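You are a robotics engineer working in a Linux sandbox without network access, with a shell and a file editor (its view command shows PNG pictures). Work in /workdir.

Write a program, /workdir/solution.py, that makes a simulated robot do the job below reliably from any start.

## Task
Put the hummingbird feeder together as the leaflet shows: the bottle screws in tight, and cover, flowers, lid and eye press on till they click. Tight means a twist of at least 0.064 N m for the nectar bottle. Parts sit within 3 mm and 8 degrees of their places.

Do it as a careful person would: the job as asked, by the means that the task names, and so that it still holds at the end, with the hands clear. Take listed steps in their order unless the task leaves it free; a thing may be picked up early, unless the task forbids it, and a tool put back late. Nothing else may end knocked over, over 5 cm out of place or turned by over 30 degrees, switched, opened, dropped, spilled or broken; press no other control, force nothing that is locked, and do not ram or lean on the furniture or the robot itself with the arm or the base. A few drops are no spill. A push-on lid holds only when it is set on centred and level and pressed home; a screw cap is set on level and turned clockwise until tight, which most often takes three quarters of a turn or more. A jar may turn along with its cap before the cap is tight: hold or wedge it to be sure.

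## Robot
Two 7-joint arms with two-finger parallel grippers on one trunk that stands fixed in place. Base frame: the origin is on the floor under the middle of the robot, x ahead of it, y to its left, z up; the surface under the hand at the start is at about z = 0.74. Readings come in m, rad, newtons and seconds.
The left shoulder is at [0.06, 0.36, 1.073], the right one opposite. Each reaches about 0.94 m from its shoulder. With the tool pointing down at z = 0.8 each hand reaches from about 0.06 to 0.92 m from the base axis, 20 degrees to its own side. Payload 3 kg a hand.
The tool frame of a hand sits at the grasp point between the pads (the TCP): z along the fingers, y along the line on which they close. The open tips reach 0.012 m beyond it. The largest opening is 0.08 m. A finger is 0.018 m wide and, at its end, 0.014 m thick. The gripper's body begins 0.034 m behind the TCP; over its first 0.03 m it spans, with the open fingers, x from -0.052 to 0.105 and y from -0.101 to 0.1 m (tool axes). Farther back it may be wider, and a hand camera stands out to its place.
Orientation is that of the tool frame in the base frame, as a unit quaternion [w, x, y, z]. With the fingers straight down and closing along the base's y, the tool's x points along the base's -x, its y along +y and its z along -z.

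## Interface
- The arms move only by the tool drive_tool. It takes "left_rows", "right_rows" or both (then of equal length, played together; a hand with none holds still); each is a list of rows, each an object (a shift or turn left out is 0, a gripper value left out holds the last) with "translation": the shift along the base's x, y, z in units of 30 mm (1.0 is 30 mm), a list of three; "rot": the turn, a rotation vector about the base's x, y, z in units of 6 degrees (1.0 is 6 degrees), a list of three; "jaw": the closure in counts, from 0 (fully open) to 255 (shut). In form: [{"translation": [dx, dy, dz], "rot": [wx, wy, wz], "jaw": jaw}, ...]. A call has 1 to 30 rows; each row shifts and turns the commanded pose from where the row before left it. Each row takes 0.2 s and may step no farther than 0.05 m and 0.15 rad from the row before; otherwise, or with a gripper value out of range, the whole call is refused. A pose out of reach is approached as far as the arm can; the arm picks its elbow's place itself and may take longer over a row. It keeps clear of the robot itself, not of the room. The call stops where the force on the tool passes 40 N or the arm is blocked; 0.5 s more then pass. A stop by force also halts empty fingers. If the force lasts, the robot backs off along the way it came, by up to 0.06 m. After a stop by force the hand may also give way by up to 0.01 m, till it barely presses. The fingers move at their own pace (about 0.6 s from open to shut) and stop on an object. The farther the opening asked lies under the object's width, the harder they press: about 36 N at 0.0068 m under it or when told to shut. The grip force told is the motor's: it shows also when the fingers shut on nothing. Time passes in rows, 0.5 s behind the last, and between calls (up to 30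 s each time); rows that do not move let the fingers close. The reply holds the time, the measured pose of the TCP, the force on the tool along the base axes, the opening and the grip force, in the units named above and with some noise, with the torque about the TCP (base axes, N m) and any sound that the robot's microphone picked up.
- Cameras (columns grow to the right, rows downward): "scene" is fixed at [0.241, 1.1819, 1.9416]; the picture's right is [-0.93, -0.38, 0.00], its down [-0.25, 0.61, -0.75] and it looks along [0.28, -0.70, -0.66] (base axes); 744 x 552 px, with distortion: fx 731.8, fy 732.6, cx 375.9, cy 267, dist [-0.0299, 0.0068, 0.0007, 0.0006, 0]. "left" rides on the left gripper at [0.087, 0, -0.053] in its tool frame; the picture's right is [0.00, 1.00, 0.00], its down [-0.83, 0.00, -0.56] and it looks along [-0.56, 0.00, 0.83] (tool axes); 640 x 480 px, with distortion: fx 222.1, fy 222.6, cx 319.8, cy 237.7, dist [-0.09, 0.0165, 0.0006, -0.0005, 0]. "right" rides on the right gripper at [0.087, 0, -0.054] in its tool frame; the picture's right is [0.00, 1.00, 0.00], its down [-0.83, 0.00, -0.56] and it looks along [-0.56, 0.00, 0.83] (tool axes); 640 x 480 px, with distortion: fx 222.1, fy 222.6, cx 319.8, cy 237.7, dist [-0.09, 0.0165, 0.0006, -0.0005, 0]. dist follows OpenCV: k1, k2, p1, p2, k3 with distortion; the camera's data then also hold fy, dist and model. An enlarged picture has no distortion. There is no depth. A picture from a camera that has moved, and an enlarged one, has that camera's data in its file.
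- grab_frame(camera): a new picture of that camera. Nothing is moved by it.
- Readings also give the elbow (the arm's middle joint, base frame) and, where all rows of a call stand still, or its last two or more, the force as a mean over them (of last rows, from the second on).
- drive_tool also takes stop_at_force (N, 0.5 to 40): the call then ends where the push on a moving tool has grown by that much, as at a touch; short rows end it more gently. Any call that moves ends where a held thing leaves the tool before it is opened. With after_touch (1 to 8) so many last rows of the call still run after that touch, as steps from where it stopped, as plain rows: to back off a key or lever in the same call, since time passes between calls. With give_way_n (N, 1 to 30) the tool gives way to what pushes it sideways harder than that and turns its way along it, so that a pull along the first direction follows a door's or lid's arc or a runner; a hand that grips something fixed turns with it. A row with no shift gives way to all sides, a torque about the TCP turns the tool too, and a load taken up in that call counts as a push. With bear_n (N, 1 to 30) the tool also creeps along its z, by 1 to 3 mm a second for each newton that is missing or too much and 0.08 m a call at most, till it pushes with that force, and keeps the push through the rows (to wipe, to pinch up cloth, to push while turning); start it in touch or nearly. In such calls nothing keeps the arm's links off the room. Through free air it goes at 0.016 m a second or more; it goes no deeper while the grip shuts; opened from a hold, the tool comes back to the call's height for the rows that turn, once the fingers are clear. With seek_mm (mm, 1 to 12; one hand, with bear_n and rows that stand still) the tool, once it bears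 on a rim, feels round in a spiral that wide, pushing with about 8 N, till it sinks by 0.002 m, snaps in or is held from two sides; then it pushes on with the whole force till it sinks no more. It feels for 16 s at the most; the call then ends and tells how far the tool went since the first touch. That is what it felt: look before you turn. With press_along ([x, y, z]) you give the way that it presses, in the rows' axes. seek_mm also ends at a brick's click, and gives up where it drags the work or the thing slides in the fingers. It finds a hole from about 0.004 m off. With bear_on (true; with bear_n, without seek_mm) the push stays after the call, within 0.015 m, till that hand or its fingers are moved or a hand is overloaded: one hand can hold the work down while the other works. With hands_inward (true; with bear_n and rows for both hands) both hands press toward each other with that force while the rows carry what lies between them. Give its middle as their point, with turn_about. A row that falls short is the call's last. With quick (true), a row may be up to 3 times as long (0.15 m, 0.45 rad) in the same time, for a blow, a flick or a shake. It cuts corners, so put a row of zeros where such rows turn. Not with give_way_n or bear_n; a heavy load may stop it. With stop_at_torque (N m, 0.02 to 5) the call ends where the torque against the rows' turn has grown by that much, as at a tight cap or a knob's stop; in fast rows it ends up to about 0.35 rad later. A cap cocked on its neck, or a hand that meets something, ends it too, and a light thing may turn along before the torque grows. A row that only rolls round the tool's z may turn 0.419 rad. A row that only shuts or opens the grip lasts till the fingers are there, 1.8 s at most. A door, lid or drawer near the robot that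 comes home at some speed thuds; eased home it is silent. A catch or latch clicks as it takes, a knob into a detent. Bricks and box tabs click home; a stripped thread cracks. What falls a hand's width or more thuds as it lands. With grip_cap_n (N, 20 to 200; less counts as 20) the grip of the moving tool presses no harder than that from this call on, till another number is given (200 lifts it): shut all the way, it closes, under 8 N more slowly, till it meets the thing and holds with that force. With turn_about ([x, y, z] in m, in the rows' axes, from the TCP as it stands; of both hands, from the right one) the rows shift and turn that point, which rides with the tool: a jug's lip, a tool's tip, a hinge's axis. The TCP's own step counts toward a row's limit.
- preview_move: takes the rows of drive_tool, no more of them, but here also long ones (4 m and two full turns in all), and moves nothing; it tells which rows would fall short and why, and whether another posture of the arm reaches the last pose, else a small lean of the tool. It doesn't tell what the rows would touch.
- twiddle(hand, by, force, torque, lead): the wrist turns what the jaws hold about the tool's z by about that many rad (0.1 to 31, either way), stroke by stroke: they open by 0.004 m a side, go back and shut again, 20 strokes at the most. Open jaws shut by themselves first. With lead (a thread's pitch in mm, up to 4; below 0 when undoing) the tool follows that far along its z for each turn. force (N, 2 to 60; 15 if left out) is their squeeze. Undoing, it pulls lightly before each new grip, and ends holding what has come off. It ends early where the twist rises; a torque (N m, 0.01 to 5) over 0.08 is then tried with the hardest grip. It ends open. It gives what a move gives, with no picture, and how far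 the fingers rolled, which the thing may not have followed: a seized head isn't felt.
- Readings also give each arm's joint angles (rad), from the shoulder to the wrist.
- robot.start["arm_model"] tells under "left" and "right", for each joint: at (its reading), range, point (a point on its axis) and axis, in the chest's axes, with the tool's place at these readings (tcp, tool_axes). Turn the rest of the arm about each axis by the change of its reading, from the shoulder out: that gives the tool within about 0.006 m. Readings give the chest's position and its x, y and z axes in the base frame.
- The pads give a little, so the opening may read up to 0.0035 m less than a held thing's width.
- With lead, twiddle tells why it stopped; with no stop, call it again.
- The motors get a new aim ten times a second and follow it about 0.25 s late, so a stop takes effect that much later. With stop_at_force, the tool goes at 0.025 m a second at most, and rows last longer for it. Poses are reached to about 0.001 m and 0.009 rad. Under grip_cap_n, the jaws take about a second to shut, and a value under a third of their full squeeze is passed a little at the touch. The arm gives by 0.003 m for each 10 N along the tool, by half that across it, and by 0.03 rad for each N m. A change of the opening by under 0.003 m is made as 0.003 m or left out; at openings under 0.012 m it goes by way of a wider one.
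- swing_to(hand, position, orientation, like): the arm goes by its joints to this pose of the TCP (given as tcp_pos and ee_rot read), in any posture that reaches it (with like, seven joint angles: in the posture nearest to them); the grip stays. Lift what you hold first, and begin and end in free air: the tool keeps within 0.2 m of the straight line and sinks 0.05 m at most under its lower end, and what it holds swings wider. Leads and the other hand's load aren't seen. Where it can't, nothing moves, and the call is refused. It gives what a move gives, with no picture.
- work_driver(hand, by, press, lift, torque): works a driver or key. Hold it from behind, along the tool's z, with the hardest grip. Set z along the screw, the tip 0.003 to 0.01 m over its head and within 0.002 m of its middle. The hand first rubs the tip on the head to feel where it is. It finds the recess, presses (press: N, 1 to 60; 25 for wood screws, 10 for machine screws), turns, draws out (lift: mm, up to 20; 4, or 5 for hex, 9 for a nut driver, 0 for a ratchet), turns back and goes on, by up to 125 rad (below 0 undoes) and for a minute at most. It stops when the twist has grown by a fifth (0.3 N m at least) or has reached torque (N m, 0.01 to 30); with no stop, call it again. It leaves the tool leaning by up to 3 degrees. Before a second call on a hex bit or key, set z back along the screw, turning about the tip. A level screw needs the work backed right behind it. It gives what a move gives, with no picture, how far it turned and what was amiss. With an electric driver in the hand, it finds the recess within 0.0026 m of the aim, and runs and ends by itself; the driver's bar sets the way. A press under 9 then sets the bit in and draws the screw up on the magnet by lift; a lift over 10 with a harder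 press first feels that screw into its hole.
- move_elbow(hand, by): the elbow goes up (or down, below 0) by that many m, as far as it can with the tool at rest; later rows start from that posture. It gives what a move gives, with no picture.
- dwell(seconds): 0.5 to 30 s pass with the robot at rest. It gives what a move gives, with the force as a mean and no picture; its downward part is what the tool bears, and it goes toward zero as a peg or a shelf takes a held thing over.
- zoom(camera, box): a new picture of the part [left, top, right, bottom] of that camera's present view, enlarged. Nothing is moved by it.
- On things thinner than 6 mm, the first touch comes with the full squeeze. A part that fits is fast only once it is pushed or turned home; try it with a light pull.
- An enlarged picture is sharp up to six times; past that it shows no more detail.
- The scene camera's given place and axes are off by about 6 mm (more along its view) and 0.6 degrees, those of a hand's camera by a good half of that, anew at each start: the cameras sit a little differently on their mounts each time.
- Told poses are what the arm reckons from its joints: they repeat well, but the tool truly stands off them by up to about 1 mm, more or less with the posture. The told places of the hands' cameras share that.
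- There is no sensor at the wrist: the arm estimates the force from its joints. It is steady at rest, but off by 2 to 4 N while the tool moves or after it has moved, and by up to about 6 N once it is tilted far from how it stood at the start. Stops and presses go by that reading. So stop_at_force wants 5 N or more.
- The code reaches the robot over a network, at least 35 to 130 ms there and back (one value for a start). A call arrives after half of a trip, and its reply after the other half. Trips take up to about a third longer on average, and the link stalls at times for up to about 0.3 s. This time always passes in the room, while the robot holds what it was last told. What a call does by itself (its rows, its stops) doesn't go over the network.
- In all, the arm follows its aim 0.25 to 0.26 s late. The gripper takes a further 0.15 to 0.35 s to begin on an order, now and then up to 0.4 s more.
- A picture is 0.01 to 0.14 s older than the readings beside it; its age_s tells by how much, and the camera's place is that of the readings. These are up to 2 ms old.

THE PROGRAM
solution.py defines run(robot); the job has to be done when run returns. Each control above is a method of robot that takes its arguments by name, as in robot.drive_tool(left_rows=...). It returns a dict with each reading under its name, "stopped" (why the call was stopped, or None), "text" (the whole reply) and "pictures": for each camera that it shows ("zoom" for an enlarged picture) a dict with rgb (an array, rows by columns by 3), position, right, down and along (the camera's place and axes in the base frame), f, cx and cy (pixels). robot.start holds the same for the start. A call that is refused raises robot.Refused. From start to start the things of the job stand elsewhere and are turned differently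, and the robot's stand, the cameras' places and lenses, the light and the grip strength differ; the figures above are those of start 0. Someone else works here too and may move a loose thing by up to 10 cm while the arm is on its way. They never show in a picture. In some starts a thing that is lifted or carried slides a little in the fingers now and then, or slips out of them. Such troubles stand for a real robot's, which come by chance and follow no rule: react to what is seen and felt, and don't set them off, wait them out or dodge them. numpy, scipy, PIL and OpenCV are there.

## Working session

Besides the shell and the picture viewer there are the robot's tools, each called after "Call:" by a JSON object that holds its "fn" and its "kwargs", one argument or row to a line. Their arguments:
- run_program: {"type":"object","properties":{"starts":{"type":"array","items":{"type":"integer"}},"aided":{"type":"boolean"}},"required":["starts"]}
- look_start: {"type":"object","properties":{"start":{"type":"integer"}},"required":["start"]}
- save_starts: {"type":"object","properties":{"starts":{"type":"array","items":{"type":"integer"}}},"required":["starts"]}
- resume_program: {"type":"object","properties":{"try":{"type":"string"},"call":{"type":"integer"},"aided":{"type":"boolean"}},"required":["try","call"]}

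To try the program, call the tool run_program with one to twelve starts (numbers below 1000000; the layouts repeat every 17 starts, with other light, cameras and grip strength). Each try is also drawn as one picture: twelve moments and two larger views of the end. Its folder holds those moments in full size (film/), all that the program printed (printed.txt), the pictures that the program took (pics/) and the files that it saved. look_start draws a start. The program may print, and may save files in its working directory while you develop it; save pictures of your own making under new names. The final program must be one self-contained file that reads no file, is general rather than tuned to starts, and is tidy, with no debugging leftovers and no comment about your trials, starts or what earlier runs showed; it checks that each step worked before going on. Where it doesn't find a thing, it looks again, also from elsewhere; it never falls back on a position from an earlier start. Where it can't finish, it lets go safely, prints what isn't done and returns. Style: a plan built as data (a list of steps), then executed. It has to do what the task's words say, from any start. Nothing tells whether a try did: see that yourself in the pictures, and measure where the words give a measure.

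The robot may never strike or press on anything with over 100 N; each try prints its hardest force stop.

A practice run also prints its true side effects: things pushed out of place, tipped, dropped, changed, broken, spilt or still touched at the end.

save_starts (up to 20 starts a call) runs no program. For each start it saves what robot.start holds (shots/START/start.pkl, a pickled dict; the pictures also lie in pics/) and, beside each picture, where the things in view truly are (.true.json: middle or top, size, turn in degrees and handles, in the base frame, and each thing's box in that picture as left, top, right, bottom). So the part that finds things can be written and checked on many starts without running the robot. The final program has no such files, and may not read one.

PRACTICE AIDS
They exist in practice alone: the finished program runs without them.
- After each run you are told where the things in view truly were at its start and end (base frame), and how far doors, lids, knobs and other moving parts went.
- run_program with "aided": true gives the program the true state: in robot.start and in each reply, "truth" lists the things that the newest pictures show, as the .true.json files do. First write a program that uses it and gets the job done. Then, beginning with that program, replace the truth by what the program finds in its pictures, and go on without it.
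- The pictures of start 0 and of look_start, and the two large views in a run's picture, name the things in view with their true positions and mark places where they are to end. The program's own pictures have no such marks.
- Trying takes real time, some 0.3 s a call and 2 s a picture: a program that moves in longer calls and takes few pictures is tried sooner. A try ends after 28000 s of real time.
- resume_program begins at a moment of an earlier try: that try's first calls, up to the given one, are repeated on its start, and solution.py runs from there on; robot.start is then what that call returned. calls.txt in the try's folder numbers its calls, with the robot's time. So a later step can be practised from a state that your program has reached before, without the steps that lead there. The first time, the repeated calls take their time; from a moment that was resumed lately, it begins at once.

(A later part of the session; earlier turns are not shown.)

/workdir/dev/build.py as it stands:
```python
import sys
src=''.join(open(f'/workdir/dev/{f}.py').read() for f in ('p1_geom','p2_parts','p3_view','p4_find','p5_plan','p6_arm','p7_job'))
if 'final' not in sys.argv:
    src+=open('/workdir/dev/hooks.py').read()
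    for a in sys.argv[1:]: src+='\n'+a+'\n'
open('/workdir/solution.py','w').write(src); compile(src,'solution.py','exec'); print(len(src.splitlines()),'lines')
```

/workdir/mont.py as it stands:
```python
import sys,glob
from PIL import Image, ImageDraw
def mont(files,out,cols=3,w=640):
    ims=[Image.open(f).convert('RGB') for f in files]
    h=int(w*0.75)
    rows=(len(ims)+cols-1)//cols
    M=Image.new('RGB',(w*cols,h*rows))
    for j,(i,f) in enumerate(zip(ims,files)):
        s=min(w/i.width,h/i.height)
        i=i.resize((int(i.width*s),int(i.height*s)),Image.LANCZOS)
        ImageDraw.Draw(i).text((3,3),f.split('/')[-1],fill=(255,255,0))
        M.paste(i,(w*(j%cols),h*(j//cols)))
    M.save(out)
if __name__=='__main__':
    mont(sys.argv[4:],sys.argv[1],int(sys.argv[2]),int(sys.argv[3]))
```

Call:
{"fn": "run_program", "kwargs": {
  "starts": [134,120,121,122,123,124]
}}

```text
start 134: the program ran to its end; ended at 727 s after 478 calls; force stops 0; side effects: none; picture: runs/053_start134/film.png
truly, at the start (base frame, m): feeder basin middle [0.634, 0.12, 0.754], turned 178.0 degrees; float valve middle [0.677, 0.405, 0.751], turned 37.0 degrees; feeder cover middle [0.766, 0.294, 0.757], turned 88.0 degrees; feeder flower middle [0.611, -0.029, 0.752], turned 47.0 degrees; feeder flower middle [0.689, -0.281, 0.752], turned -99.0 degrees; feeder flower middle [0.562, -0.176, 0.752], turned 152.0 degrees; feeder flower middle [0.856, 0.049, 0.752], turned -164.0 degrees; feeder flower middle [0.576, -0.271, 0.752], turned 172.0 degrees; nectar bottle middle [0.825, -0.257, 0.766], turned -18.0 degrees; bottle lid middle [0.826, 0.13, 0.751], turned -39.0 degrees; hanging eye middle [0.733, -0.034, 0.747], turned -144.0 degrees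; parts board middle [0.67, -0.155, 0.751], turned -90.0 degrees; parts board middle [0.82, -0.125, 0.751], turned -90.0 degrees
truly, at the end (base frame, m): feeder basin middle [0.637, 0.121, 0.754], turned 130.0 degrees; float valve middle [0.636, 0.121, 0.755], turned -47.0 degrees; feeder cover middle [0.637, 0.121, 0.777], turned -14.0 degrees; feeder flower middle [0.679, 0.11, 0.775], turned -67.0 degrees; feeder flower middle [0.64, 0.078, 0.775], turned 147.0 degrees; feeder flower middle [0.609, 0.154, 0.775], turned 148.0 degrees; feeder flower middle [0.66, 0.157, 0.775], turned 76.0 degrees; feeder flower middle [0.597, 0.104, 0.775], turned 150.0 degrees; nectar bottle middle [0.637, 0.121, 0.836], turned 94.0 degrees; bottle lid middle [0.637, 0.121, 0.898], turned -54.0 degrees; hanging eye middle [0.637, 0.121, 0.925], turned -157.0 degrees
[331] setback: the flower is not where it was
MB 484 real 1296 cpu 343 sim 726.5

start 120: the program ran to its end; ended at 681 s after 485 calls; force stops 0; side effects: none; picture: runs/053_start120/film.png
truly, at the start (base frame, m): feeder basin middle [0.767, -0.004, 0.754], turned -89.0 degrees; float valve middle [0.608, 0.242, 0.751], turned -70.0 degrees; feeder cover middle [0.774, 0.233, 0.757], turned -5.0 degrees; feeder flower middle [0.757, -0.241, 0.752], turned -13.0 degrees; feeder flower middle [0.633, -0.025, 0.752], turned 101.0 degrees; feeder flower middle [0.626, -0.432, 0.75], turned 173.0 degrees; feeder flower middle [0.828, 0.128, 0.752], turned 137.0 degrees; feeder flower middle [0.555, -0.046, 0.752], turned 129.0 degrees; nectar bottle middle [0.855, -0.079, 0.766], turned 100.0 degrees; bottle lid middle [0.578, 0.093, 0.751], turned -34.0 degrees; hanging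 eye middle [0.859, -0.314, 0.747], turned -70.0 degrees; parts board middle [0.632, -0.278, 0.751], turned -91.0 degrees
truly, at the end (base frame, m): feeder basin middle [0.699, 0.071, 0.754], turned -140.0 degrees; float valve middle [0.699, 0.071, 0.755], turned -153.0 degrees; feeder cover middle [0.699, 0.071, 0.777], turned -69.0 degrees; feeder flower middle [0.666, 0.044, 0.775], turned -53.0 degrees; feeder flower middle [0.71, 0.113, 0.775], turned 94.0 degrees; feeder flower middle [0.715, 0.031, 0.775], turned 21.0 degrees; feeder flower middle [0.742, 0.074, 0.775], turned 22.0 degrees; feeder flower middle [0.663, 0.094, 0.775], turned 21.0 degrees; nectar bottle middle [0.699, 0.071, 0.836], turned 99.0 degrees; bottle lid middle [0.699, 0.071, 0.898], turned -67.0 degrees; hanging eye middle [0.699, 0.071, 0.925], turned 28.0 degrees; parts board middle [0.632, -0.278, 0.751], turned -91.0 degrees
MB 466 real 1322 cpu 368 sim 681.3

start 121: the program ran to its end; ended at 717 s after 492 calls; force stops 0; side effects: none; picture: runs/053_start121/film.png
truly, at the start (base frame, m): feeder basin middle [0.74, -0.01, 0.754], turned -90.0 degrees; float valve middle [0.618, 0.049, 0.751], turned -102.0 degrees; feeder cover middle [0.83, 0.191, 0.757], turned -83.0 degrees; feeder flower middle [0.704, 0.158, 0.752], turned 93.0 degrees; feeder flower middle [0.552, -0.259, 0.752], turned -56.0 degrees; feeder flower middle [0.569, -0.356, 0.752], turned -100.0 degrees; feeder flower middle [0.898, -0.065, 0.752], turned -48.0 degrees; feeder flower middle [0.916, -0.207, 0.752], turned -75.0 degrees; nectar bottle middle [0.553, -0.164, 0.766], turned -101.0 degrees; bottle lid middle [0.674, 0.354, 0.751], turned 24.0 degrees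; hanging eye middle [0.583, -0.019, 0.747], turned 47.0 degrees; parts board middle [0.67, -0.255, 0.751], turned -90.0 degrees
truly, at the end (base frame, m): feeder basin middle [0.589, 0.169, 0.754], turned -112.0 degrees; float valve middle [0.589, 0.169, 0.755], turned -136.0 degrees; feeder cover middle [0.589, 0.169, 0.777], turned -40.0 degrees; feeder flower middle [0.625, 0.192, 0.775], turned -21.0 degrees; feeder flower middle [0.578, 0.211, 0.775], turned 122.0 degrees; feeder flower middle [0.621, 0.141, 0.775], turned -166.0 degrees; feeder flower middle [0.572, 0.129, 0.775], turned -22.0 degrees; nectar bottle middle [0.589, 0.169, 0.836], turned -121.0 degrees; bottle lid middle [0.589, 0.169, 0.898], turned -5.0 degrees; hanging eye middle [0.589, 0.169, 0.925], turned -151.0 degrees; parts board middle [0.67, -0.255, 0.751], turned -90.0 degrees; parts board middle [0.82, -0.225, 0.751], turned -90.0 degrees
MB 476 real 1144 cpu 195 sim 717.0

start 122: the program ran to its end; ended at 650 s after 453 calls; force stops 0; side effects: none; picture: runs/053_start122/film.png
truly, at the start (base frame, m): feeder basin middle [0.772, 0.007, 0.754], turned -66.0 degrees; float valve middle [0.646, 0.228, 0.751], turned -15.0 degrees; feeder cover middle [0.799, 0.26, 0.757], turned 134.0 degrees; feeder flower middle [0.592, -0.3, 0.752], turned -144.0 degrees; feeder flower middle [0.56, -0.1, 0.752], turned 129.0 degrees; feeder flower middle [0.757, -0.416, 0.752], turned 38.0 degrees; feeder flower middle [0.559, -0.018, 0.752], turned 155.0 degrees; feeder flower middle [0.635, -0.163, 0.752], turned 179.0 degrees; nectar bottle middle [0.909, -0.24, 0.766], turned 65.0 degrees; bottle lid middle [0.579, 0.106, 0.751], turned -142.0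 degrees; hanging eye middle [0.596, -0.226, 0.747], turned 98.0 degrees; parts board middle [0.693, -0.279, 0.751], turned -93.0 degrees; parts board middle [0.82, -0.225, 0.751], turned -90.0 degrees
truly, at the end (base frame, m): feeder basin middle [0.683, -0.037, 0.754], turned -136.0 degrees; float valve middle [0.684, -0.037, 0.755], turned -85.0 degrees; feeder cover middle [0.683, -0.037, 0.777], turned 81.0 degrees; feeder flower middle [0.653, -0.067, 0.775], turned 171.0 degrees; feeder flower middle [0.69, 0.005, 0.775], turned 99.0 degrees; feeder flower middle [0.703, -0.075, 0.775], turned -45.0 degrees; feeder flower middle [0.726, -0.031, 0.775], turned 25.0 degrees; feeder flower middle [0.645, -0.017, 0.775], turned 100.0 degrees; nectar bottle middle [0.683, -0.037, 0.836], turned -135.0 degrees; bottle lid middle [0.683, -0.037, 0.898], turned -155.0 degrees; hanging eye middle [0.683, -0.037, 0.925], turned 124.0 degrees; parts board middle [0.693, -0.279, 0.751], turned -93.0 degrees; parts board middle [0.82, -0.225, 0.751], turned -90.0 degrees
MB 492 real 1162 cpu 238 sim 650.4

start 123: the program ran to its end; ended at 724 s after 525 calls; force stops 0; side effects: none; picture: runs/053_start123/film.png
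truly, at the start (base frame, m): feeder basin middle [0.699, 0.156, 0.754], turned -94.0 degrees; float valve middle [0.614, 0.415, 0.751], turned 0.0 degrees; feeder cover middle [0.768, 0.411, 0.757], turned 99.0 degrees; feeder flower middle [0.637, 0.025, 0.752], turned 7.0 degrees; feeder flower middle [0.584, -0.212, 0.752], turned -128.0 degrees; feeder flower middle [0.824, 0.042, 0.752], turned -161.0 degrees; feeder flower middle [0.57, -0.097, 0.752], turned 90.0 degrees; feeder flower middle [0.825, -0.235, 0.752], turned -44.0 degrees; nectar bottle middle [0.876, 0.14, 0.766], turned 97.0 degrees; bottle lid middle [0.558, 0.285, 0.751], turned 91.0 degrees; hanging eye middle [0.542, -0.033, 0.747], turned 28.0 degrees; parts board middle [0.67, -0.105, 0.751], turned -90.0 degrees; parts board middle [0.82, -0.075, 0.751], turned -90.0 degrees
truly, at the end (base frame, m): feeder basin middle [0.59, 0.141, 0.754], turned -162.0 degrees; float valve middle [0.59, 0.142, 0.755], turned -84.0 degrees; feeder cover middle [0.59, 0.141, 0.777], turned 49.0 degrees; feeder flower middle [0.63, 0.125, 0.775], turned -76.0 degrees; feeder flower middle [0.548, 0.131, 0.775], turned -149.0 degrees; feeder flower middle [0.618, 0.174, 0.775], turned -148.0 degrees; feeder flower middle [0.568, 0.178, 0.775], turned 68.0 degrees; feeder flower middle [0.587, 0.098, 0.775], turned -149.0 degrees; nectar bottle middle [0.59, 0.141, 0.836], turned 75.0 degrees; bottle lid middle [0.59, 0.141, 0.898], turned 42.0 degrees; hanging eye middle [0.59, 0.141, 0.925], turned 53.0 degrees
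[431] setback: the bottle slipped out of the fingers
MB 471 real 1031 cpu 138 sim 723.9

start 124: the program ran to its end; ended at 851 s after 570 calls; force stops 0; side effects: none; picture: runs/053_start124/film.png
truly, at the start (base frame, m): feeder basin middle [0.785, 0.071, 0.754], turned -114.0 degrees; float valve middle [0.891, 0.3, 0.751], turned 109.0 degrees; feeder cover middle [0.795, 0.383, 0.757], turned 92.0 degrees; feeder flower middle [0.579, 0.237, 0.752], turned 40.0 degrees; feeder flower middle [0.614, 0.037, 0.752], turned 120.0 degrees; feeder flower middle [0.515, -0.252, 0.752], turned -118.0 degrees; feeder flower middle [0.554, 0.067, 0.752], turned 32.0 degrees; feeder flower middle [0.566, -0.003, 0.752], turned 153.0 degrees; nectar bottle middle [0.76, -0.314, 0.765], turned -117.0 degrees; bottle lid middle [0.635, 0.375, 0.751], turned -61.0 degrees; hanging eye middle [0.7, -0.286, 0.747], turned -86.0 degrees; parts board middle [0.635, -0.172, 0.751], turned -92.0 degrees; parts board middle [0.82, -0.125, 0.751], turned -90.0 degrees
truly, at the end (base frame, m): feeder basin middle [0.676, 0.145, 0.754], turned 133.0 degrees; float valve middle [0.676, 0.145, 0.755], turned 136.0 degrees; feeder cover middle [0.676, 0.145, 0.777], turned -12.0 degrees; feeder flower middle [0.718, 0.137, 0.775], turned -65.0 degrees; feeder flower middle [0.697, 0.183, 0.775], turned 79.0 degrees; feeder flower middle [0.681, 0.102, 0.775], turned 77.0 degrees; feeder flower middle [0.647, 0.177, 0.775], turned -66.0 degrees; feeder flower middle [0.637, 0.127, 0.775], turned 78.0 degrees; nectar bottle middle [0.676, 0.145, 0.836], turned -145.0 degrees; bottle lid middle [0.676, 0.145, 0.898], turned -90.0 degrees; hanging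 eye middle [0.676, 0.145, 0.925], turned -135.0 degrees
[693] setback: the hanging eye is not where it was
MB 467 real 1161 cpu 148 sim 851.4
```

```bash
cd /workdir/runs; grep -B1 "done: press flower" 053_start121/log.txt | grep locate | cut -c1-130; grep -H " ! " 053*/log.txt | grep -v "heard snap\|heard click" | cut -c1-170 | awk '{k=$0; sub(/.*\] +! /,"",k); sub(/ heard.*/,"",k); gsub(/[0-9.]+/,"",k); c[k]++} END{for(k in c) print c[k],k}'; for s in 134 124; do grep -B4 -A3 setback 053_start$s/log.txt | cut -c1-330; done; n1=$(grep -B1 setback 053_start134/log.txt | grep -o '#[0-9]\+ ' | tr -d '# '); n2=$(grep -B1 setback 053_start124/log.txt | grep -o '#[0-9]\+ ' | tr -d '# '); n3=$(grep -B1 "done: screw" 053_start121/log.txt | grep -o '#[0-9]\+ ' | tr -d '# '); python ../mont.py /tmp/a.png 3 430 053_start134/o$(printf %03d $n1).jpg 053_start124/o$(printf %03d $n2).jpg 053_start121/o$(printf %03d $((n3-1))).jpg
```

```text
[ 213.0]    #28 locate flower n=9 sup=0.81 d=(-0.2 0.6 -0.3) at=(0.5976 0.2105 0.7757) tilt=0.1 yaw=80
[ 271.2]    #35 locate flower n=9 sup=0.84 d=(-0.1 -0.4 -1.1) at=(0.5531 0.1888 0.7743) tilt=0.3 yaw=150
[ 317.5]    #42 locate flower n=9 sup=0.81 d=(-0.6 -0.1 -0.9) at=(0.5590 0.1391 0.7746) tilt=0.4 yaw=-138
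[ 380.2]    #49 locate flower n=9 sup=0.81 d=(-0.6 -0.1 -0.8) at=(0.6079 0.1293 0.7746) tilt=0.5 yaw=-66
[ 462.4]    #60 locate flower n=9 sup=0.81 d=(0.0 0.4 -0.4) at=(0.6327 0.1751 0.7752) tilt=0.4 yaw=6
10 drive_tool left the force on the tool changed by as much as w
1 drive_tool right the held thing left the tool; the commanded p
3 drive_tool right the force on the tool changed by as much as w
[ 323.1] ## done: press flower 4 into the cover
[ 323.1] take flower at (0.689 -0.282 0.752) tilt 0 right score 10.9 tilts (0 -0) w=0.023 goal (0.671 0.093 0.764) 0
[ 331.4]    #42 locate flower n=1 sup=0.02 d=(5.9 5.9 0.1) at=(0.6950 -0.2758 0.7521) tilt=0.3 yaw=24
[ 331.4]    #43 locate flower n=58 sup=0.05 d=(20.8 0.7 -8.3) at=(0.6980 -0.2714 0.7498) tilt=53.0 yaw=140
[ 331.4] ## setback: the flower is not where it was
[ 335.0] survey
[ 384.7]   found [('basin', '(0.636 0.119)', 0, 0.81), ('flower', '(0.671 0.143)', 0, 0.86), ('flower', '(0.624 0.160)', 0, 0.84), ('flower', '(0.593 0.120)', 0, 0.83), ('flower', '(0.621 0.079)', 0, 0.86), ('flower', '(0.617 -0.293)', 96, 0.64)]
[ 384.7]   truth []
[ 683.3] ## done: press the lid onto the bottle
[ 689.6] take hanging eye at (0.701 -0.287 0.747) tilt 100 right score 8.0 tilts (-10 90) w=0.015 goal (0.675 0.146 0.905) 0
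[ 693.4]    #91 locate hanging eye n=1 sup=0.19 d=(-6.9 4.6 -0.2) at=(0.6938 -0.2823 0.7471) tilt=100.3 yaw=6
[ 693.4]    #92 locate hanging eye n=29 sup=0.32 d=(-11.6 11.7 1.2) at=(0.6894 -0.2832 0.7483) tilt=100.8 yaw=11
[ 693.4] ## setback: the hanging eye is not where it was
[ 697.7] survey
[ 744.8]   found [('basin', '(0.676 0.145)', 0, 0.79), ('hangin', '(0.683 -0.286)', 101, 0.79)]
[ 744.8]   truth []
```

View /tmp/a.png

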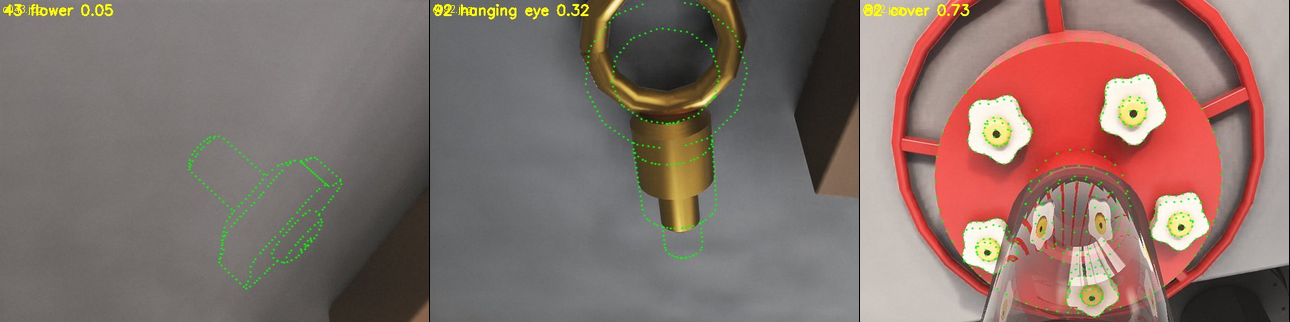

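```bash
cd /workdir/dev; python build.py final; cd ..; wc solution.py; awk 'length>120' solution.py | wc -l; python -m pyflakes solution.py 2>&1 | head; grep -n -i -E "open\(|pickle|truth|debug|trial|start [0-9]|TODO|imwrite|np\.save|np\.load" solution.py | head -20; md5sum solution.py; ps aux | grep python | head
```

```text
2151 lines
  2151  13147 107345 solution.py
0
python3.13: No module named pyflakes
cc6bfa39c1bda1346b963b43cf76b7ad  solution.py
agent    23538  0.0  0.0   4320  2636 ?        S    10:18   0:00 grep python
```

```bash
cd /workdir; sed -n 1,420p solution.py
```

```text
"""Puts a hummingbird feeder together in the order of its leaflet.

The job is the list PLAN at the end of this file. Things are found by fitting the outlines of their shapes to
pictures from the hands' cameras. Each step is checked, and after a setback the table is looked at anew.
"""
import contextlib
import functools
import itertools
from dataclasses import dataclass, replace

import cv2
import numpy as np
from scipy.spatial import KDTree
from scipy.spatial.transform import Rotation

MM = 0.001
DEG = np.pi / 180
UP = np.array([0.0, 0.0, 1.0])
EYE3 = np.eye(3)
DOWN = np.diag([-1.0, 1.0, -1.0])  # fingers down, closing along y, camera towards the robot
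SIDES = ("left", "right")
TABLE = 0.74


class Setback(Exception):
    """A step did not work out; looking again and trying anew may help."""


# ---------------------------------------------------------------- geometry

def turn(vector):
    """Rotation matrices from rotation vectors."""
    vector = np.asarray(vector, float)
    return Rotation.from_rotvec(vector.reshape(-1, 3)).as_matrix().reshape(vector.shape + (3,))


def about(axis, angle):
    return turn(np.multiply.outer(angle, np.asarray(axis, float)))


def frame(rotation=EYE3, place=(0.0, 0.0, 0.0)):
    """4 x 4 poses; both arguments may be stacks."""
    rotation, place = np.asarray(rotation, float), np.asarray(place, float)
    pose = np.zeros(np.broadcast_shapes(rotation.shape[:-2], place.shape[:-1]) + (4, 4))
    pose[..., :3, :3], pose[..., :3, 3], pose[..., 3, 3] = rotation, place, 1.0
    return pose


def shifted(pose, shift):
    return frame(pose[..., :3, :3], pose[..., :3, 3] + shift)


def inverse(pose):
    return np.linalg.inv(pose)


def apply(pose, points):
    return points @ np.swapaxes(pose[..., :3, :3], -1, -2) + pose[..., None, :3, 3]


def spot(pose, point):
    return pose[..., :3, :3] @ np.asarray(point, float) + pose[..., :3, 3]


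def norm(vectors):
    return np.linalg.norm(vectors, axis=-1)


def unit(vectors):
    return vectors / (norm(vectors)[..., None] + 1e-12)


def dot(a, b):
    return np.sum(a * b, axis=-1)


def angle_between(a, b):
    return np.arctan2(norm(np.cross(a, b)), dot(a, b))


def wrap(angle, period=2 * np.pi):
    return (angle + period / 2) % period - period / 2


def heading(vector):
    return np.arctan2(vector[..., 1], vector[..., 0])


def level(angle):
    """Horizontal unit vectors."""
    return np.stack([np.cos(angle), np.sin(angle), np.zeros_like(angle)], -1)


def swing(a, b):
    """The shortest rotation vector that takes direction a to direction b."""
    return unit(np.cross(a, b)) * angle_between(a, b)[..., None]


def grid(*axes):
    return np.stack(np.meshgrid(*axes, indexing="ij"), -1).reshape(-1, len(axes))


def ball(radius, count=80):
    """Points spread evenly over a sphere."""
    heights = np.linspace(-1, 1, count)
    return radius * (level(np.arange(count) * 2.4) * np.sqrt(1 - heights ** 2)[:, None] + heights[:, None] * UP)


def thinned(points, spacing):
    """One of the points from each cube of this size."""
    return points[np.unique(np.floor(points / spacing).astype(int) @ [1, 2 ** 12, 2 ** 24], return_index=True)[1]]


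# ---------------------------------------------------------------- shapes

class Piece:
    """A profile of (radius, height) in mm, swept round the z axis of `at`.

    The profile runs with the material on its left. `lobes` gives it five petals, `marks`
    are profile points that always show as a ring; a `hole` is cut from the pieces before it
    and shows only its marks.
    """

    CELL = 0.1

    def __init__(self, profile, sides=48, at=np.eye(4), lobes=0.0, marks=(), hole=False):
        profile = np.array(profile, float)
        self.sides, self.lobes, self.hole, self.into = sides, lobes, hole, inverse(at)
        angles = np.arange(sides) * 2 * np.pi / sides
        rim = level(angles) * (1 + lobes * np.cos(5 * angles))[:, None]
        corner = apply(at, (profile[:, :1, None] * rim + profile[:, 1:, None] * UP) * MM)
        self.corner, beside = corner, np.roll(corner, -1, 1)
        normal = unit(np.cross(beside[1:] - corner[:-1], corner[1:] - beside[:-1]) / MM ** 2)
        closed = np.allclose(profile[0], profile[-1])
        below = np.concatenate([normal[-1:] if closed else normal[:1], normal[:-1]])
        marked = np.isin(np.arange(len(normal)), marks).repeat(sides)
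        self.start = np.concatenate([corner[:-1], corner[:-1]]).reshape(-1, 3)
        self.end = np.concatenate([beside[:-1], corner[1:]]).reshape(-1, 3)
        self.faces = np.stack([np.concatenate([normal, normal]).reshape(-1, 3),
                               np.concatenate([below, np.roll(normal, 1, 1)]).reshape(-1, 3)], 1)
        self.crease = dot(self.faces[:, 0], self.faces[:, 1]) < np.cos(38 * DEG)
        self.crease[:len(marked)] |= marked
        if hole:
            self.start, self.end, self.faces, self.crease = (
                edges[:len(marked)][marked] for edges in (self.start, self.end, self.faces, self.crease))
        self.floor = profile[:, 1].min() - 1
        cells = np.round((profile - [0, self.floor]) / self.CELL).astype(np.int32)
        self.section = np.zeros(cells.max(0)[::-1] + 10, np.uint8)
        cv2.fillPoly(self.section, [cells], 1)
        self.section = (cv2.dilate if hole else cv2.erode)(self.section, np.ones((5, 5)))

    def skin(self):
        """Points all over the surface, no more than 1.5 mm apart."""
        patches = []
        for low, high in zip(self.corner, self.corner[1:]):
            rows = int(norm(high - low).max() / (1.5 * MM)) + 2
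            columns = int(max(norm(ring - np.roll(ring, 1, 0)).max() for ring in (low, high)) / (1.5 * MM)) + 2
            rings = np.linspace(low, high, rows)
            patches.append(np.linspace(rings, np.roll(rings, 1, 1), columns).reshape(-1, 3))
        return np.concatenate(patches)

    def holds(self, points):
        local = apply(self.into, points) / MM
        radius = np.hypot(local[..., 0], local[..., 1])
        if self.lobes:
            radius /= 1 + self.lobes * np.cos(5 * heading(local))
        elif self.sides < 30:
            half = np.pi / self.sides
            radius *= np.cos(heading(local) % (2 * half) - half) / np.cos(half)
        rows, columns = self.section.shape
        row = np.clip((local[..., 2] - self.floor) / self.CELL, 0, rows - 1).astype(int)
        return self.section[row, np.minimum(radius / self.CELL, columns - 1).astype(int)] > 0


class Shape:
    """Pieces joined into one body, which can tell its outline from any viewpoint."""

    def __init__(self, pieces, step, clear=False):
        self.pieces, self.clear = pieces, clear
        start, end, faces, crease = (np.concatenate([getattr(piece, name) for piece in pieces])
                                     for name in ("start", "end", "faces", "crease"))
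        length = norm(end - start)
        count = np.ceil(length / (step * MM) - 1e-3).astype(int)
        self.edge = np.repeat(np.arange(len(count)), count)
        self.share = (np.arange(len(self.edge)) - (np.cumsum(count) - count)[self.edge] + 0.5) / count[self.edge]
        self.points = start[self.edge] + self.share[:, None] * (end - start)[self.edge]
        self.tangents = unit(end - start)[self.edge]
        self.lengths = (length / np.maximum(count, 1))[self.edge]
        self.faces, self.crease = faces[self.edge], crease[self.edge]
        low, high = self.points.min(0), self.points.max(0)
        self.middle, self.top = np.array([0, 0, (low[2] + high[2]) / 2]), high[2]
        self.radius = norm(self.points - self.middle).max()
        self.skin = thinned(np.concatenate([piece.skin() for piece in pieces if not piece.hole]), 1.2 * MM)

    def holds(self, points):
        inside = np.zeros(points.shape[:-1], bool)
        for piece in self.pieces:
            inside = inside & ~piece.holds(points) if piece.hole else inside | piece.holds(points)
        return inside

    def hides(self, points, eye):
        """Which points are hidden from the eye by this body (all in the body's frame)."""
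        hidden = np.zeros(len(points), bool)
        ray = unit(eye - points)
        nearest = dot(self.middle - points, ray)
        half = self.radius ** 2 - norm(points + ray * nearest[:, None] - self.middle) ** 2
        near = np.flatnonzero((half > 0) & (nearest > -self.radius))
        if len(near) and not self.clear:
            enter = np.maximum(nearest[near] - np.sqrt(half[near]), 0.4 * MM)
            leave = np.maximum(nearest[near] + np.sqrt(half[near]), enter)
            depth = enter[:, None] + (leave - enter)[:, None] * np.linspace(0, 1, 40) ** 1.6
            hidden[near] = self.holds(points[near, None] + ray[near, None] * depth[..., None]).any(1)
        return hidden

    def outline(self, eye, most):
        """Indices of up to `most` evenly spread points on the edges that show, and which are silhouette."""
        ray = unit(eye - self.points)
        facing = np.einsum("nij,nj->ni", self.faces, ray) > 0
        silhouette = facing[:, 0] != facing[:, 1]
        index = np.flatnonzero(silhouette | (self.crease & (facing[:, 0] | self.clear)))
        run = np.cumsum(self.lengths[index] * norm(np.cross(self.tangents[index], ray[index])))
        index = index[np.unique(np.searchsorted(run, (np.arange(most) + 0.5) / most * run[-1]))]
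        index = index[~self.hides(self.points[index], eye)]
        return index, silhouette[index]


def torus(radius, tube, sides, at):
    angles = np.linspace(0, 2 * np.pi, 13)
    return Piece(np.stack([radius + tube * np.cos(angles), tube * np.sin(angles)], 1), sides, at)


def box(x, y, z, at=np.eye(4)):
    """A block between the given (low, high) bounds in mm."""
    stretch = np.diag([(x[1] - x[0]) / 10, (y[1] - y[0]) / 10, 1.0]) @ about(UP, 45 * DEG)
    side = 10 / np.sqrt(2)
    return Piece([(0, z[0]), (side, z[0]), (side, z[1]), (0, z[1])], 4,
                 at @ frame(stretch, np.array([np.mean(x), np.mean(y), 0]) * MM))


def unhidden(points, eye, shapes):
    """Which points none of the (shape, pose) hides from the eye."""
    seen = np.ones(len(points), bool)
    for shape, pose in shapes:
        into = inverse(pose)
        seen[seen] = ~shape.hides(apply(into, points[seen]), spot(into, eye))
    return seen


class Group:
    """Several (shape, pose) that are seen as one, with the interface of a Shape."""

    def __init__(self, members):
        first = members[0][0]
        self.members, self.middle, self.radius, self.clear = members, first.middle, first.radius, first.clear
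        self.skin = np.concatenate([apply(pose, shape.skin) for shape, pose in members])
        self.points = np.concatenate([apply(pose, shape.points) for shape, pose in members])
        self.tangents = np.concatenate([shape.tangents @ pose[:3, :3].T for shape, pose in members])

    def outline(self, eye, most):
        indices, silhouettes, start = [], [], 0
        for number, (shape, pose) in enumerate(self.members):
            index, silhouette = shape.outline(spot(inverse(pose), eye), int(most * shape.radius / self.radius))
            seen = unhidden(self.points[start + index], eye, self.members[:number] + self.members[number + 1:])
            indices.append(start + index[seen])
            silhouettes.append(silhouette[seen])
            start += len(shape.points)
        return np.concatenate(indices), np.concatenate(silhouettes)


class Wire:
    """Straight edges that always show, with the interface of a Shape."""

    clear = False

    def __init__(self, edges, middle):
        share = np.linspace(0.12, 0.88, 9)[:, None]
        self.points = (edges[:, :1] + share * (edges[:, 1:] - edges[:, :1])).reshape(-1, 3)
        self.tangents, self.middle = unit(edges[:, 1] - edges[:, 0]).repeat(len(share), 0), middle

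    def outline(self, eye, most):
        return np.arange(len(self.points)), np.ones(len(self.points), bool)


def open_hand_edges():
    """The edges of the wide open hand that its own camera sees, in the tool frame."""
    finger = np.reshape([
        (7.4, 40.1, 10.9, 7.4, 48.8, 11.1), (8.9, 49.5, 7.6, 9.2, 49.5, -7.5),
        (8.6, 48.1, -5.8, -8.7, 48.1, -5.8), (-8.3, 47.3, -5.6, -7.6, 39.0, -5.7),
        (-8.8, 40.3, -6.8, -8.7, 40.1, 0.5), (9.1, 54.3, 8.2, 9.3, 54.4, -7.8),
        (9.4, 55.6, -6.0, 10.8, 65.2, -22.4), (10.8, 65.3, -22.9, 10.9, 65.2, -32.4),
        (-9.0, 48.4, -6.4, -9.9, 56.4, -20.3), (10.1, 52.2, -23.0, -7.3, 52.6, -22.8),
        (9.2, 48.3, -6.2, 10.7, 58.6, -24.1)], (-1, 2, 3))
    body = [[(15.05, y, -34.4), (15.05, y + 30, -34.4)] for y in (-45, -15, 15)]
    return np.concatenate([finger, finger * [1, -1, 1], body]) * MM


# ---------------------------------------------------------------- the things of the job

def fivefold(pose):
    return [frame(about(UP, k * 72 * DEG)) @ pose for k in range(5)]


def solid(*profile, **options):
    """A piece whose profile begins and ends on its axis."""
    return Piece([(0, profile[0][1]), *profile, (0, profile[-1][1])], **options)


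def bore(radius, chamfer, top, bottom, x=0, y=0, at=np.eye(4)):
    return Piece([(radius + chamfer, top), (radius, top - chamfer), (radius, bottom), (0, bottom), (0, top)], 20,
                 at @ frame(place=(x * MM, y * MM, 0)), marks=(0, 1), hole=True)


@dataclass(eq=False)
class Kind:
    """What is known of one kind of thing; its z axis points up in the finished feeder.

    `rests` are the (tilt, spin) in degrees in which it can lie and `tips` those from which it tips over into a
    rest. `period` is the turn about its axis after which it looks the same (0 if it is round) and `grips` are
    (width, low, high, off axis) in mm of the straight walls that the fingers may take.
    """
    name: str
    count: int
    colour: str
    shape: Shape
    rests: tuple = ((0, 0),)
    period: int = 0
    grips: tuple = ()
    tips: tuple = ()


BASIN = Kind("basin", 1, "red", Shape([
    solid((59, 0), (59.8, 1), (59.8, 27.6), (57.1, 27.6), (57.1, 4.6), (15.1, 4.6), (15.1, 10), (12.7, 10),
          (12.7, 4.6), sides=72),
    torus(84.4, 2.65, 20, frame(place=(0, 0, 4 * MM))),
    *[box((59, 84), (-2.4, 2.4), (3.2, 7.2), at) for at in fivefold(np.eye(4))]], 4),
    period=72, grips=((3, 14, 27.6, 58.5),))
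COVER = Kind("cover", 1, "red", Shape([
    Piece([(8, 0), (55, 0), (55, 7), (60, 7), (60, 14), (21, 14), (21, 33.1), (16.9, 33.1), (15.4, 31.6),
           (15.4, 15.5), (8, 15.5), (8, 0)], 72),
    *[bore(4.25, 1, 14, 0, 43, at=at) for at in fivefold(np.eye(4))]], 4),
    period=72, grips=((42, 15, 33, 0),))
VALVE = Kind("float valve", 1, "white", Shape([
    solid((10.4, 0), (11.75, 1), (11.75, 18.9), (3.6, 23), sides=32, marks=(1,))], 1.5),
    rests=((0, 0), (90, 0), (152, 0), (180, 0)), grips=((23.5, 1, 18.9, 0),), tips=((27, 0), (117, 0)))
FLOWER = Kind("flower", 5, "white", Shape([
    solid((3, 0), (4, 1), (4, 13.2), sides=24),
    solid((8.4, 13.1), (11.28, 15), (11.28, 21.1), sides=60, lobes=0.11),
    solid((5.2, 21.1), (5.2, 22), (4.6, 23.4), (3.2, 24), (1.5, 24), sides=24, marks=(5,))], 1),
    rests=((0, 0), (53, 36), (90, 36), (180, 0)), period=72, grips=((23, 14.8, 21.1, 0), (8, 0, 13, 0)),
    tips=((104, 36),))
BOTTLE = Kind("bottle", 1, "clear", Shape([
    solid((14.7, 0), (14.7, 15), (21, 15), (26, 27.5), (26, 115.5), (23, 115.5), marks=(6,))], 3, clear=True),
    rests=((0, 0), (90, 0), (180, 0)), grips=((52, 28, 115.5, 0), (29.4, 0, 15, 0)))
LID = Kind("lid", 1, "red", Shape([
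    solid((22, 0), (22, 7.5), (26.8, 7.5), (26.8, 22.2), (5.2, 22.2), (4.3, 21.3), (4.3, 8), sides=64)], 2),
    rests=((0, 0), (90, 0), (180, 0)), grips=((53.6, 7.5, 22.2, 0),), tips=((98, 0), (36, 0)))
EYE = Kind("hanging eye", 1, "gold", Shape([
    solid((2.8, 0), (4, 1.2), (4, 12), (7.5, 12), (7.5, 26.8), sides=32),
    torus(12, 2.4, 12, frame(about((0, 1, 0), 90 * DEG), (0, 0, 40.1 * MM)))], 1.2),
    rests=((100.5, 0),), period=180, grips=((15, 12, 26.8, 0),))
LONG_BOARD = Kind("long board", 1, "wood", Shape([
    box((-85, 85), (-55, 55), (0, 22)),
    *[bore(4.5, 0.5, 22, 8, x, y) for x in (-60, 0, 60) for y in (-28, 28)]], 5), period=180)
SQUARE_BOARD = Kind("square board", 1, "wood", Shape([
    box((-45, 45), (-45, 45), (0, 22)), bore(15.5, 0.5, 22, 4)], 4), period=90)
LEAFLET_LEAN = 36 * DEG
LEAFLET = Kind("leaflet", 1, "paper", Shape([
    box((0, 4), (-210, 210), (0, 325), frame(about((0, 1, 0), LEAFLET_LEAN), (0, 0, 2 * MM)))], 8), period=360)


# ---------------------------------------------------------------- pictures

CONTRAST = 4.0  # of an edge that is as likely real as not, in per cent for each pixel


def hand_blocks(gap):
    """The hand in its tool frame, as maps from the unit cube to each of its blocks."""
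    def block(x, y, z, lean=0.0):
        size = np.diag([x[1] - x[0], y[1] - y[0], z[1] - z[0]]).astype(float)
        size[1, 2] = lean
        return frame(size * MM, np.array([x[0], y[0], z[0]]) * MM)

    half = gap / MM / 2
    finger = [block((-9, 9), (half, half + 14), (-7.5, 12)),
              block((-10, 10), (half + 16, half + 27), (-25, -7.5), lean=-10.5),
              block((-10.5, 10.5), (half + 10, half + 27), (-34, -25))]
    body = [block((-21, 21), (-102, 102), (-60, -34)), block((-29, 29), (-102, 102), (-112, -60)),
            block((-52, -29), (-17, 17), (-79, -41)), block((74, 110), (-15, 15), (-81, -46))]
    return np.array(finger + [np.diag([1.0, -1, 1, 1]) @ b for b in finger] + body)


def behind_blocks(points, eye, blocks):
    into = inverse(blocks)
    start, ray = apply(into, points), apply(into, eye[None]) - apply(into, points)
    ray[np.abs(ray) < 1e-9] = 1e-9
    a, b = (0.02 - start) / ray, (0.98 - start) / ray
    enter, leave = np.minimum(a, b).max(-1), np.maximum(a, b).min(-1)
    return ((enter < leave) & (leave > 0) & (enter < 1)).any(0)


class View:
    """A picture with the pose of its camera; `blocks` are the parts of the hand that it may show."""

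    def __init__(self, picture, pose, blocks=None):
        self.rgb, self.pose, self.blocks = picture["rgb"], pose, blocks
        self.focal = np.array([picture["f"], picture.get("fy", picture["f"])])
        self.centre = np.array([picture["cx"], picture["cy"]]) - 0.5
        self.dist = np.asarray(picture.get("dist", np.zeros(5)), float)
        self.size = np.array(self.rgb.shape[1::-1])
        self.eye = pose[:3, 3]
        self.cache = {}

    def project(self, points):
        local = (points - self.eye) @ self.pose[:3, :3]
        plane = local[..., :2] / np.maximum(local[..., 2:], 1e-4)
        if self.dist.any():
            square = np.minimum(dot(plane, plane), 6.0)[..., None]
            plane = plane * (1 + self.dist[0] * square + self.dist[1] * square ** 2)
        return plane * self.focal + self.centre
```

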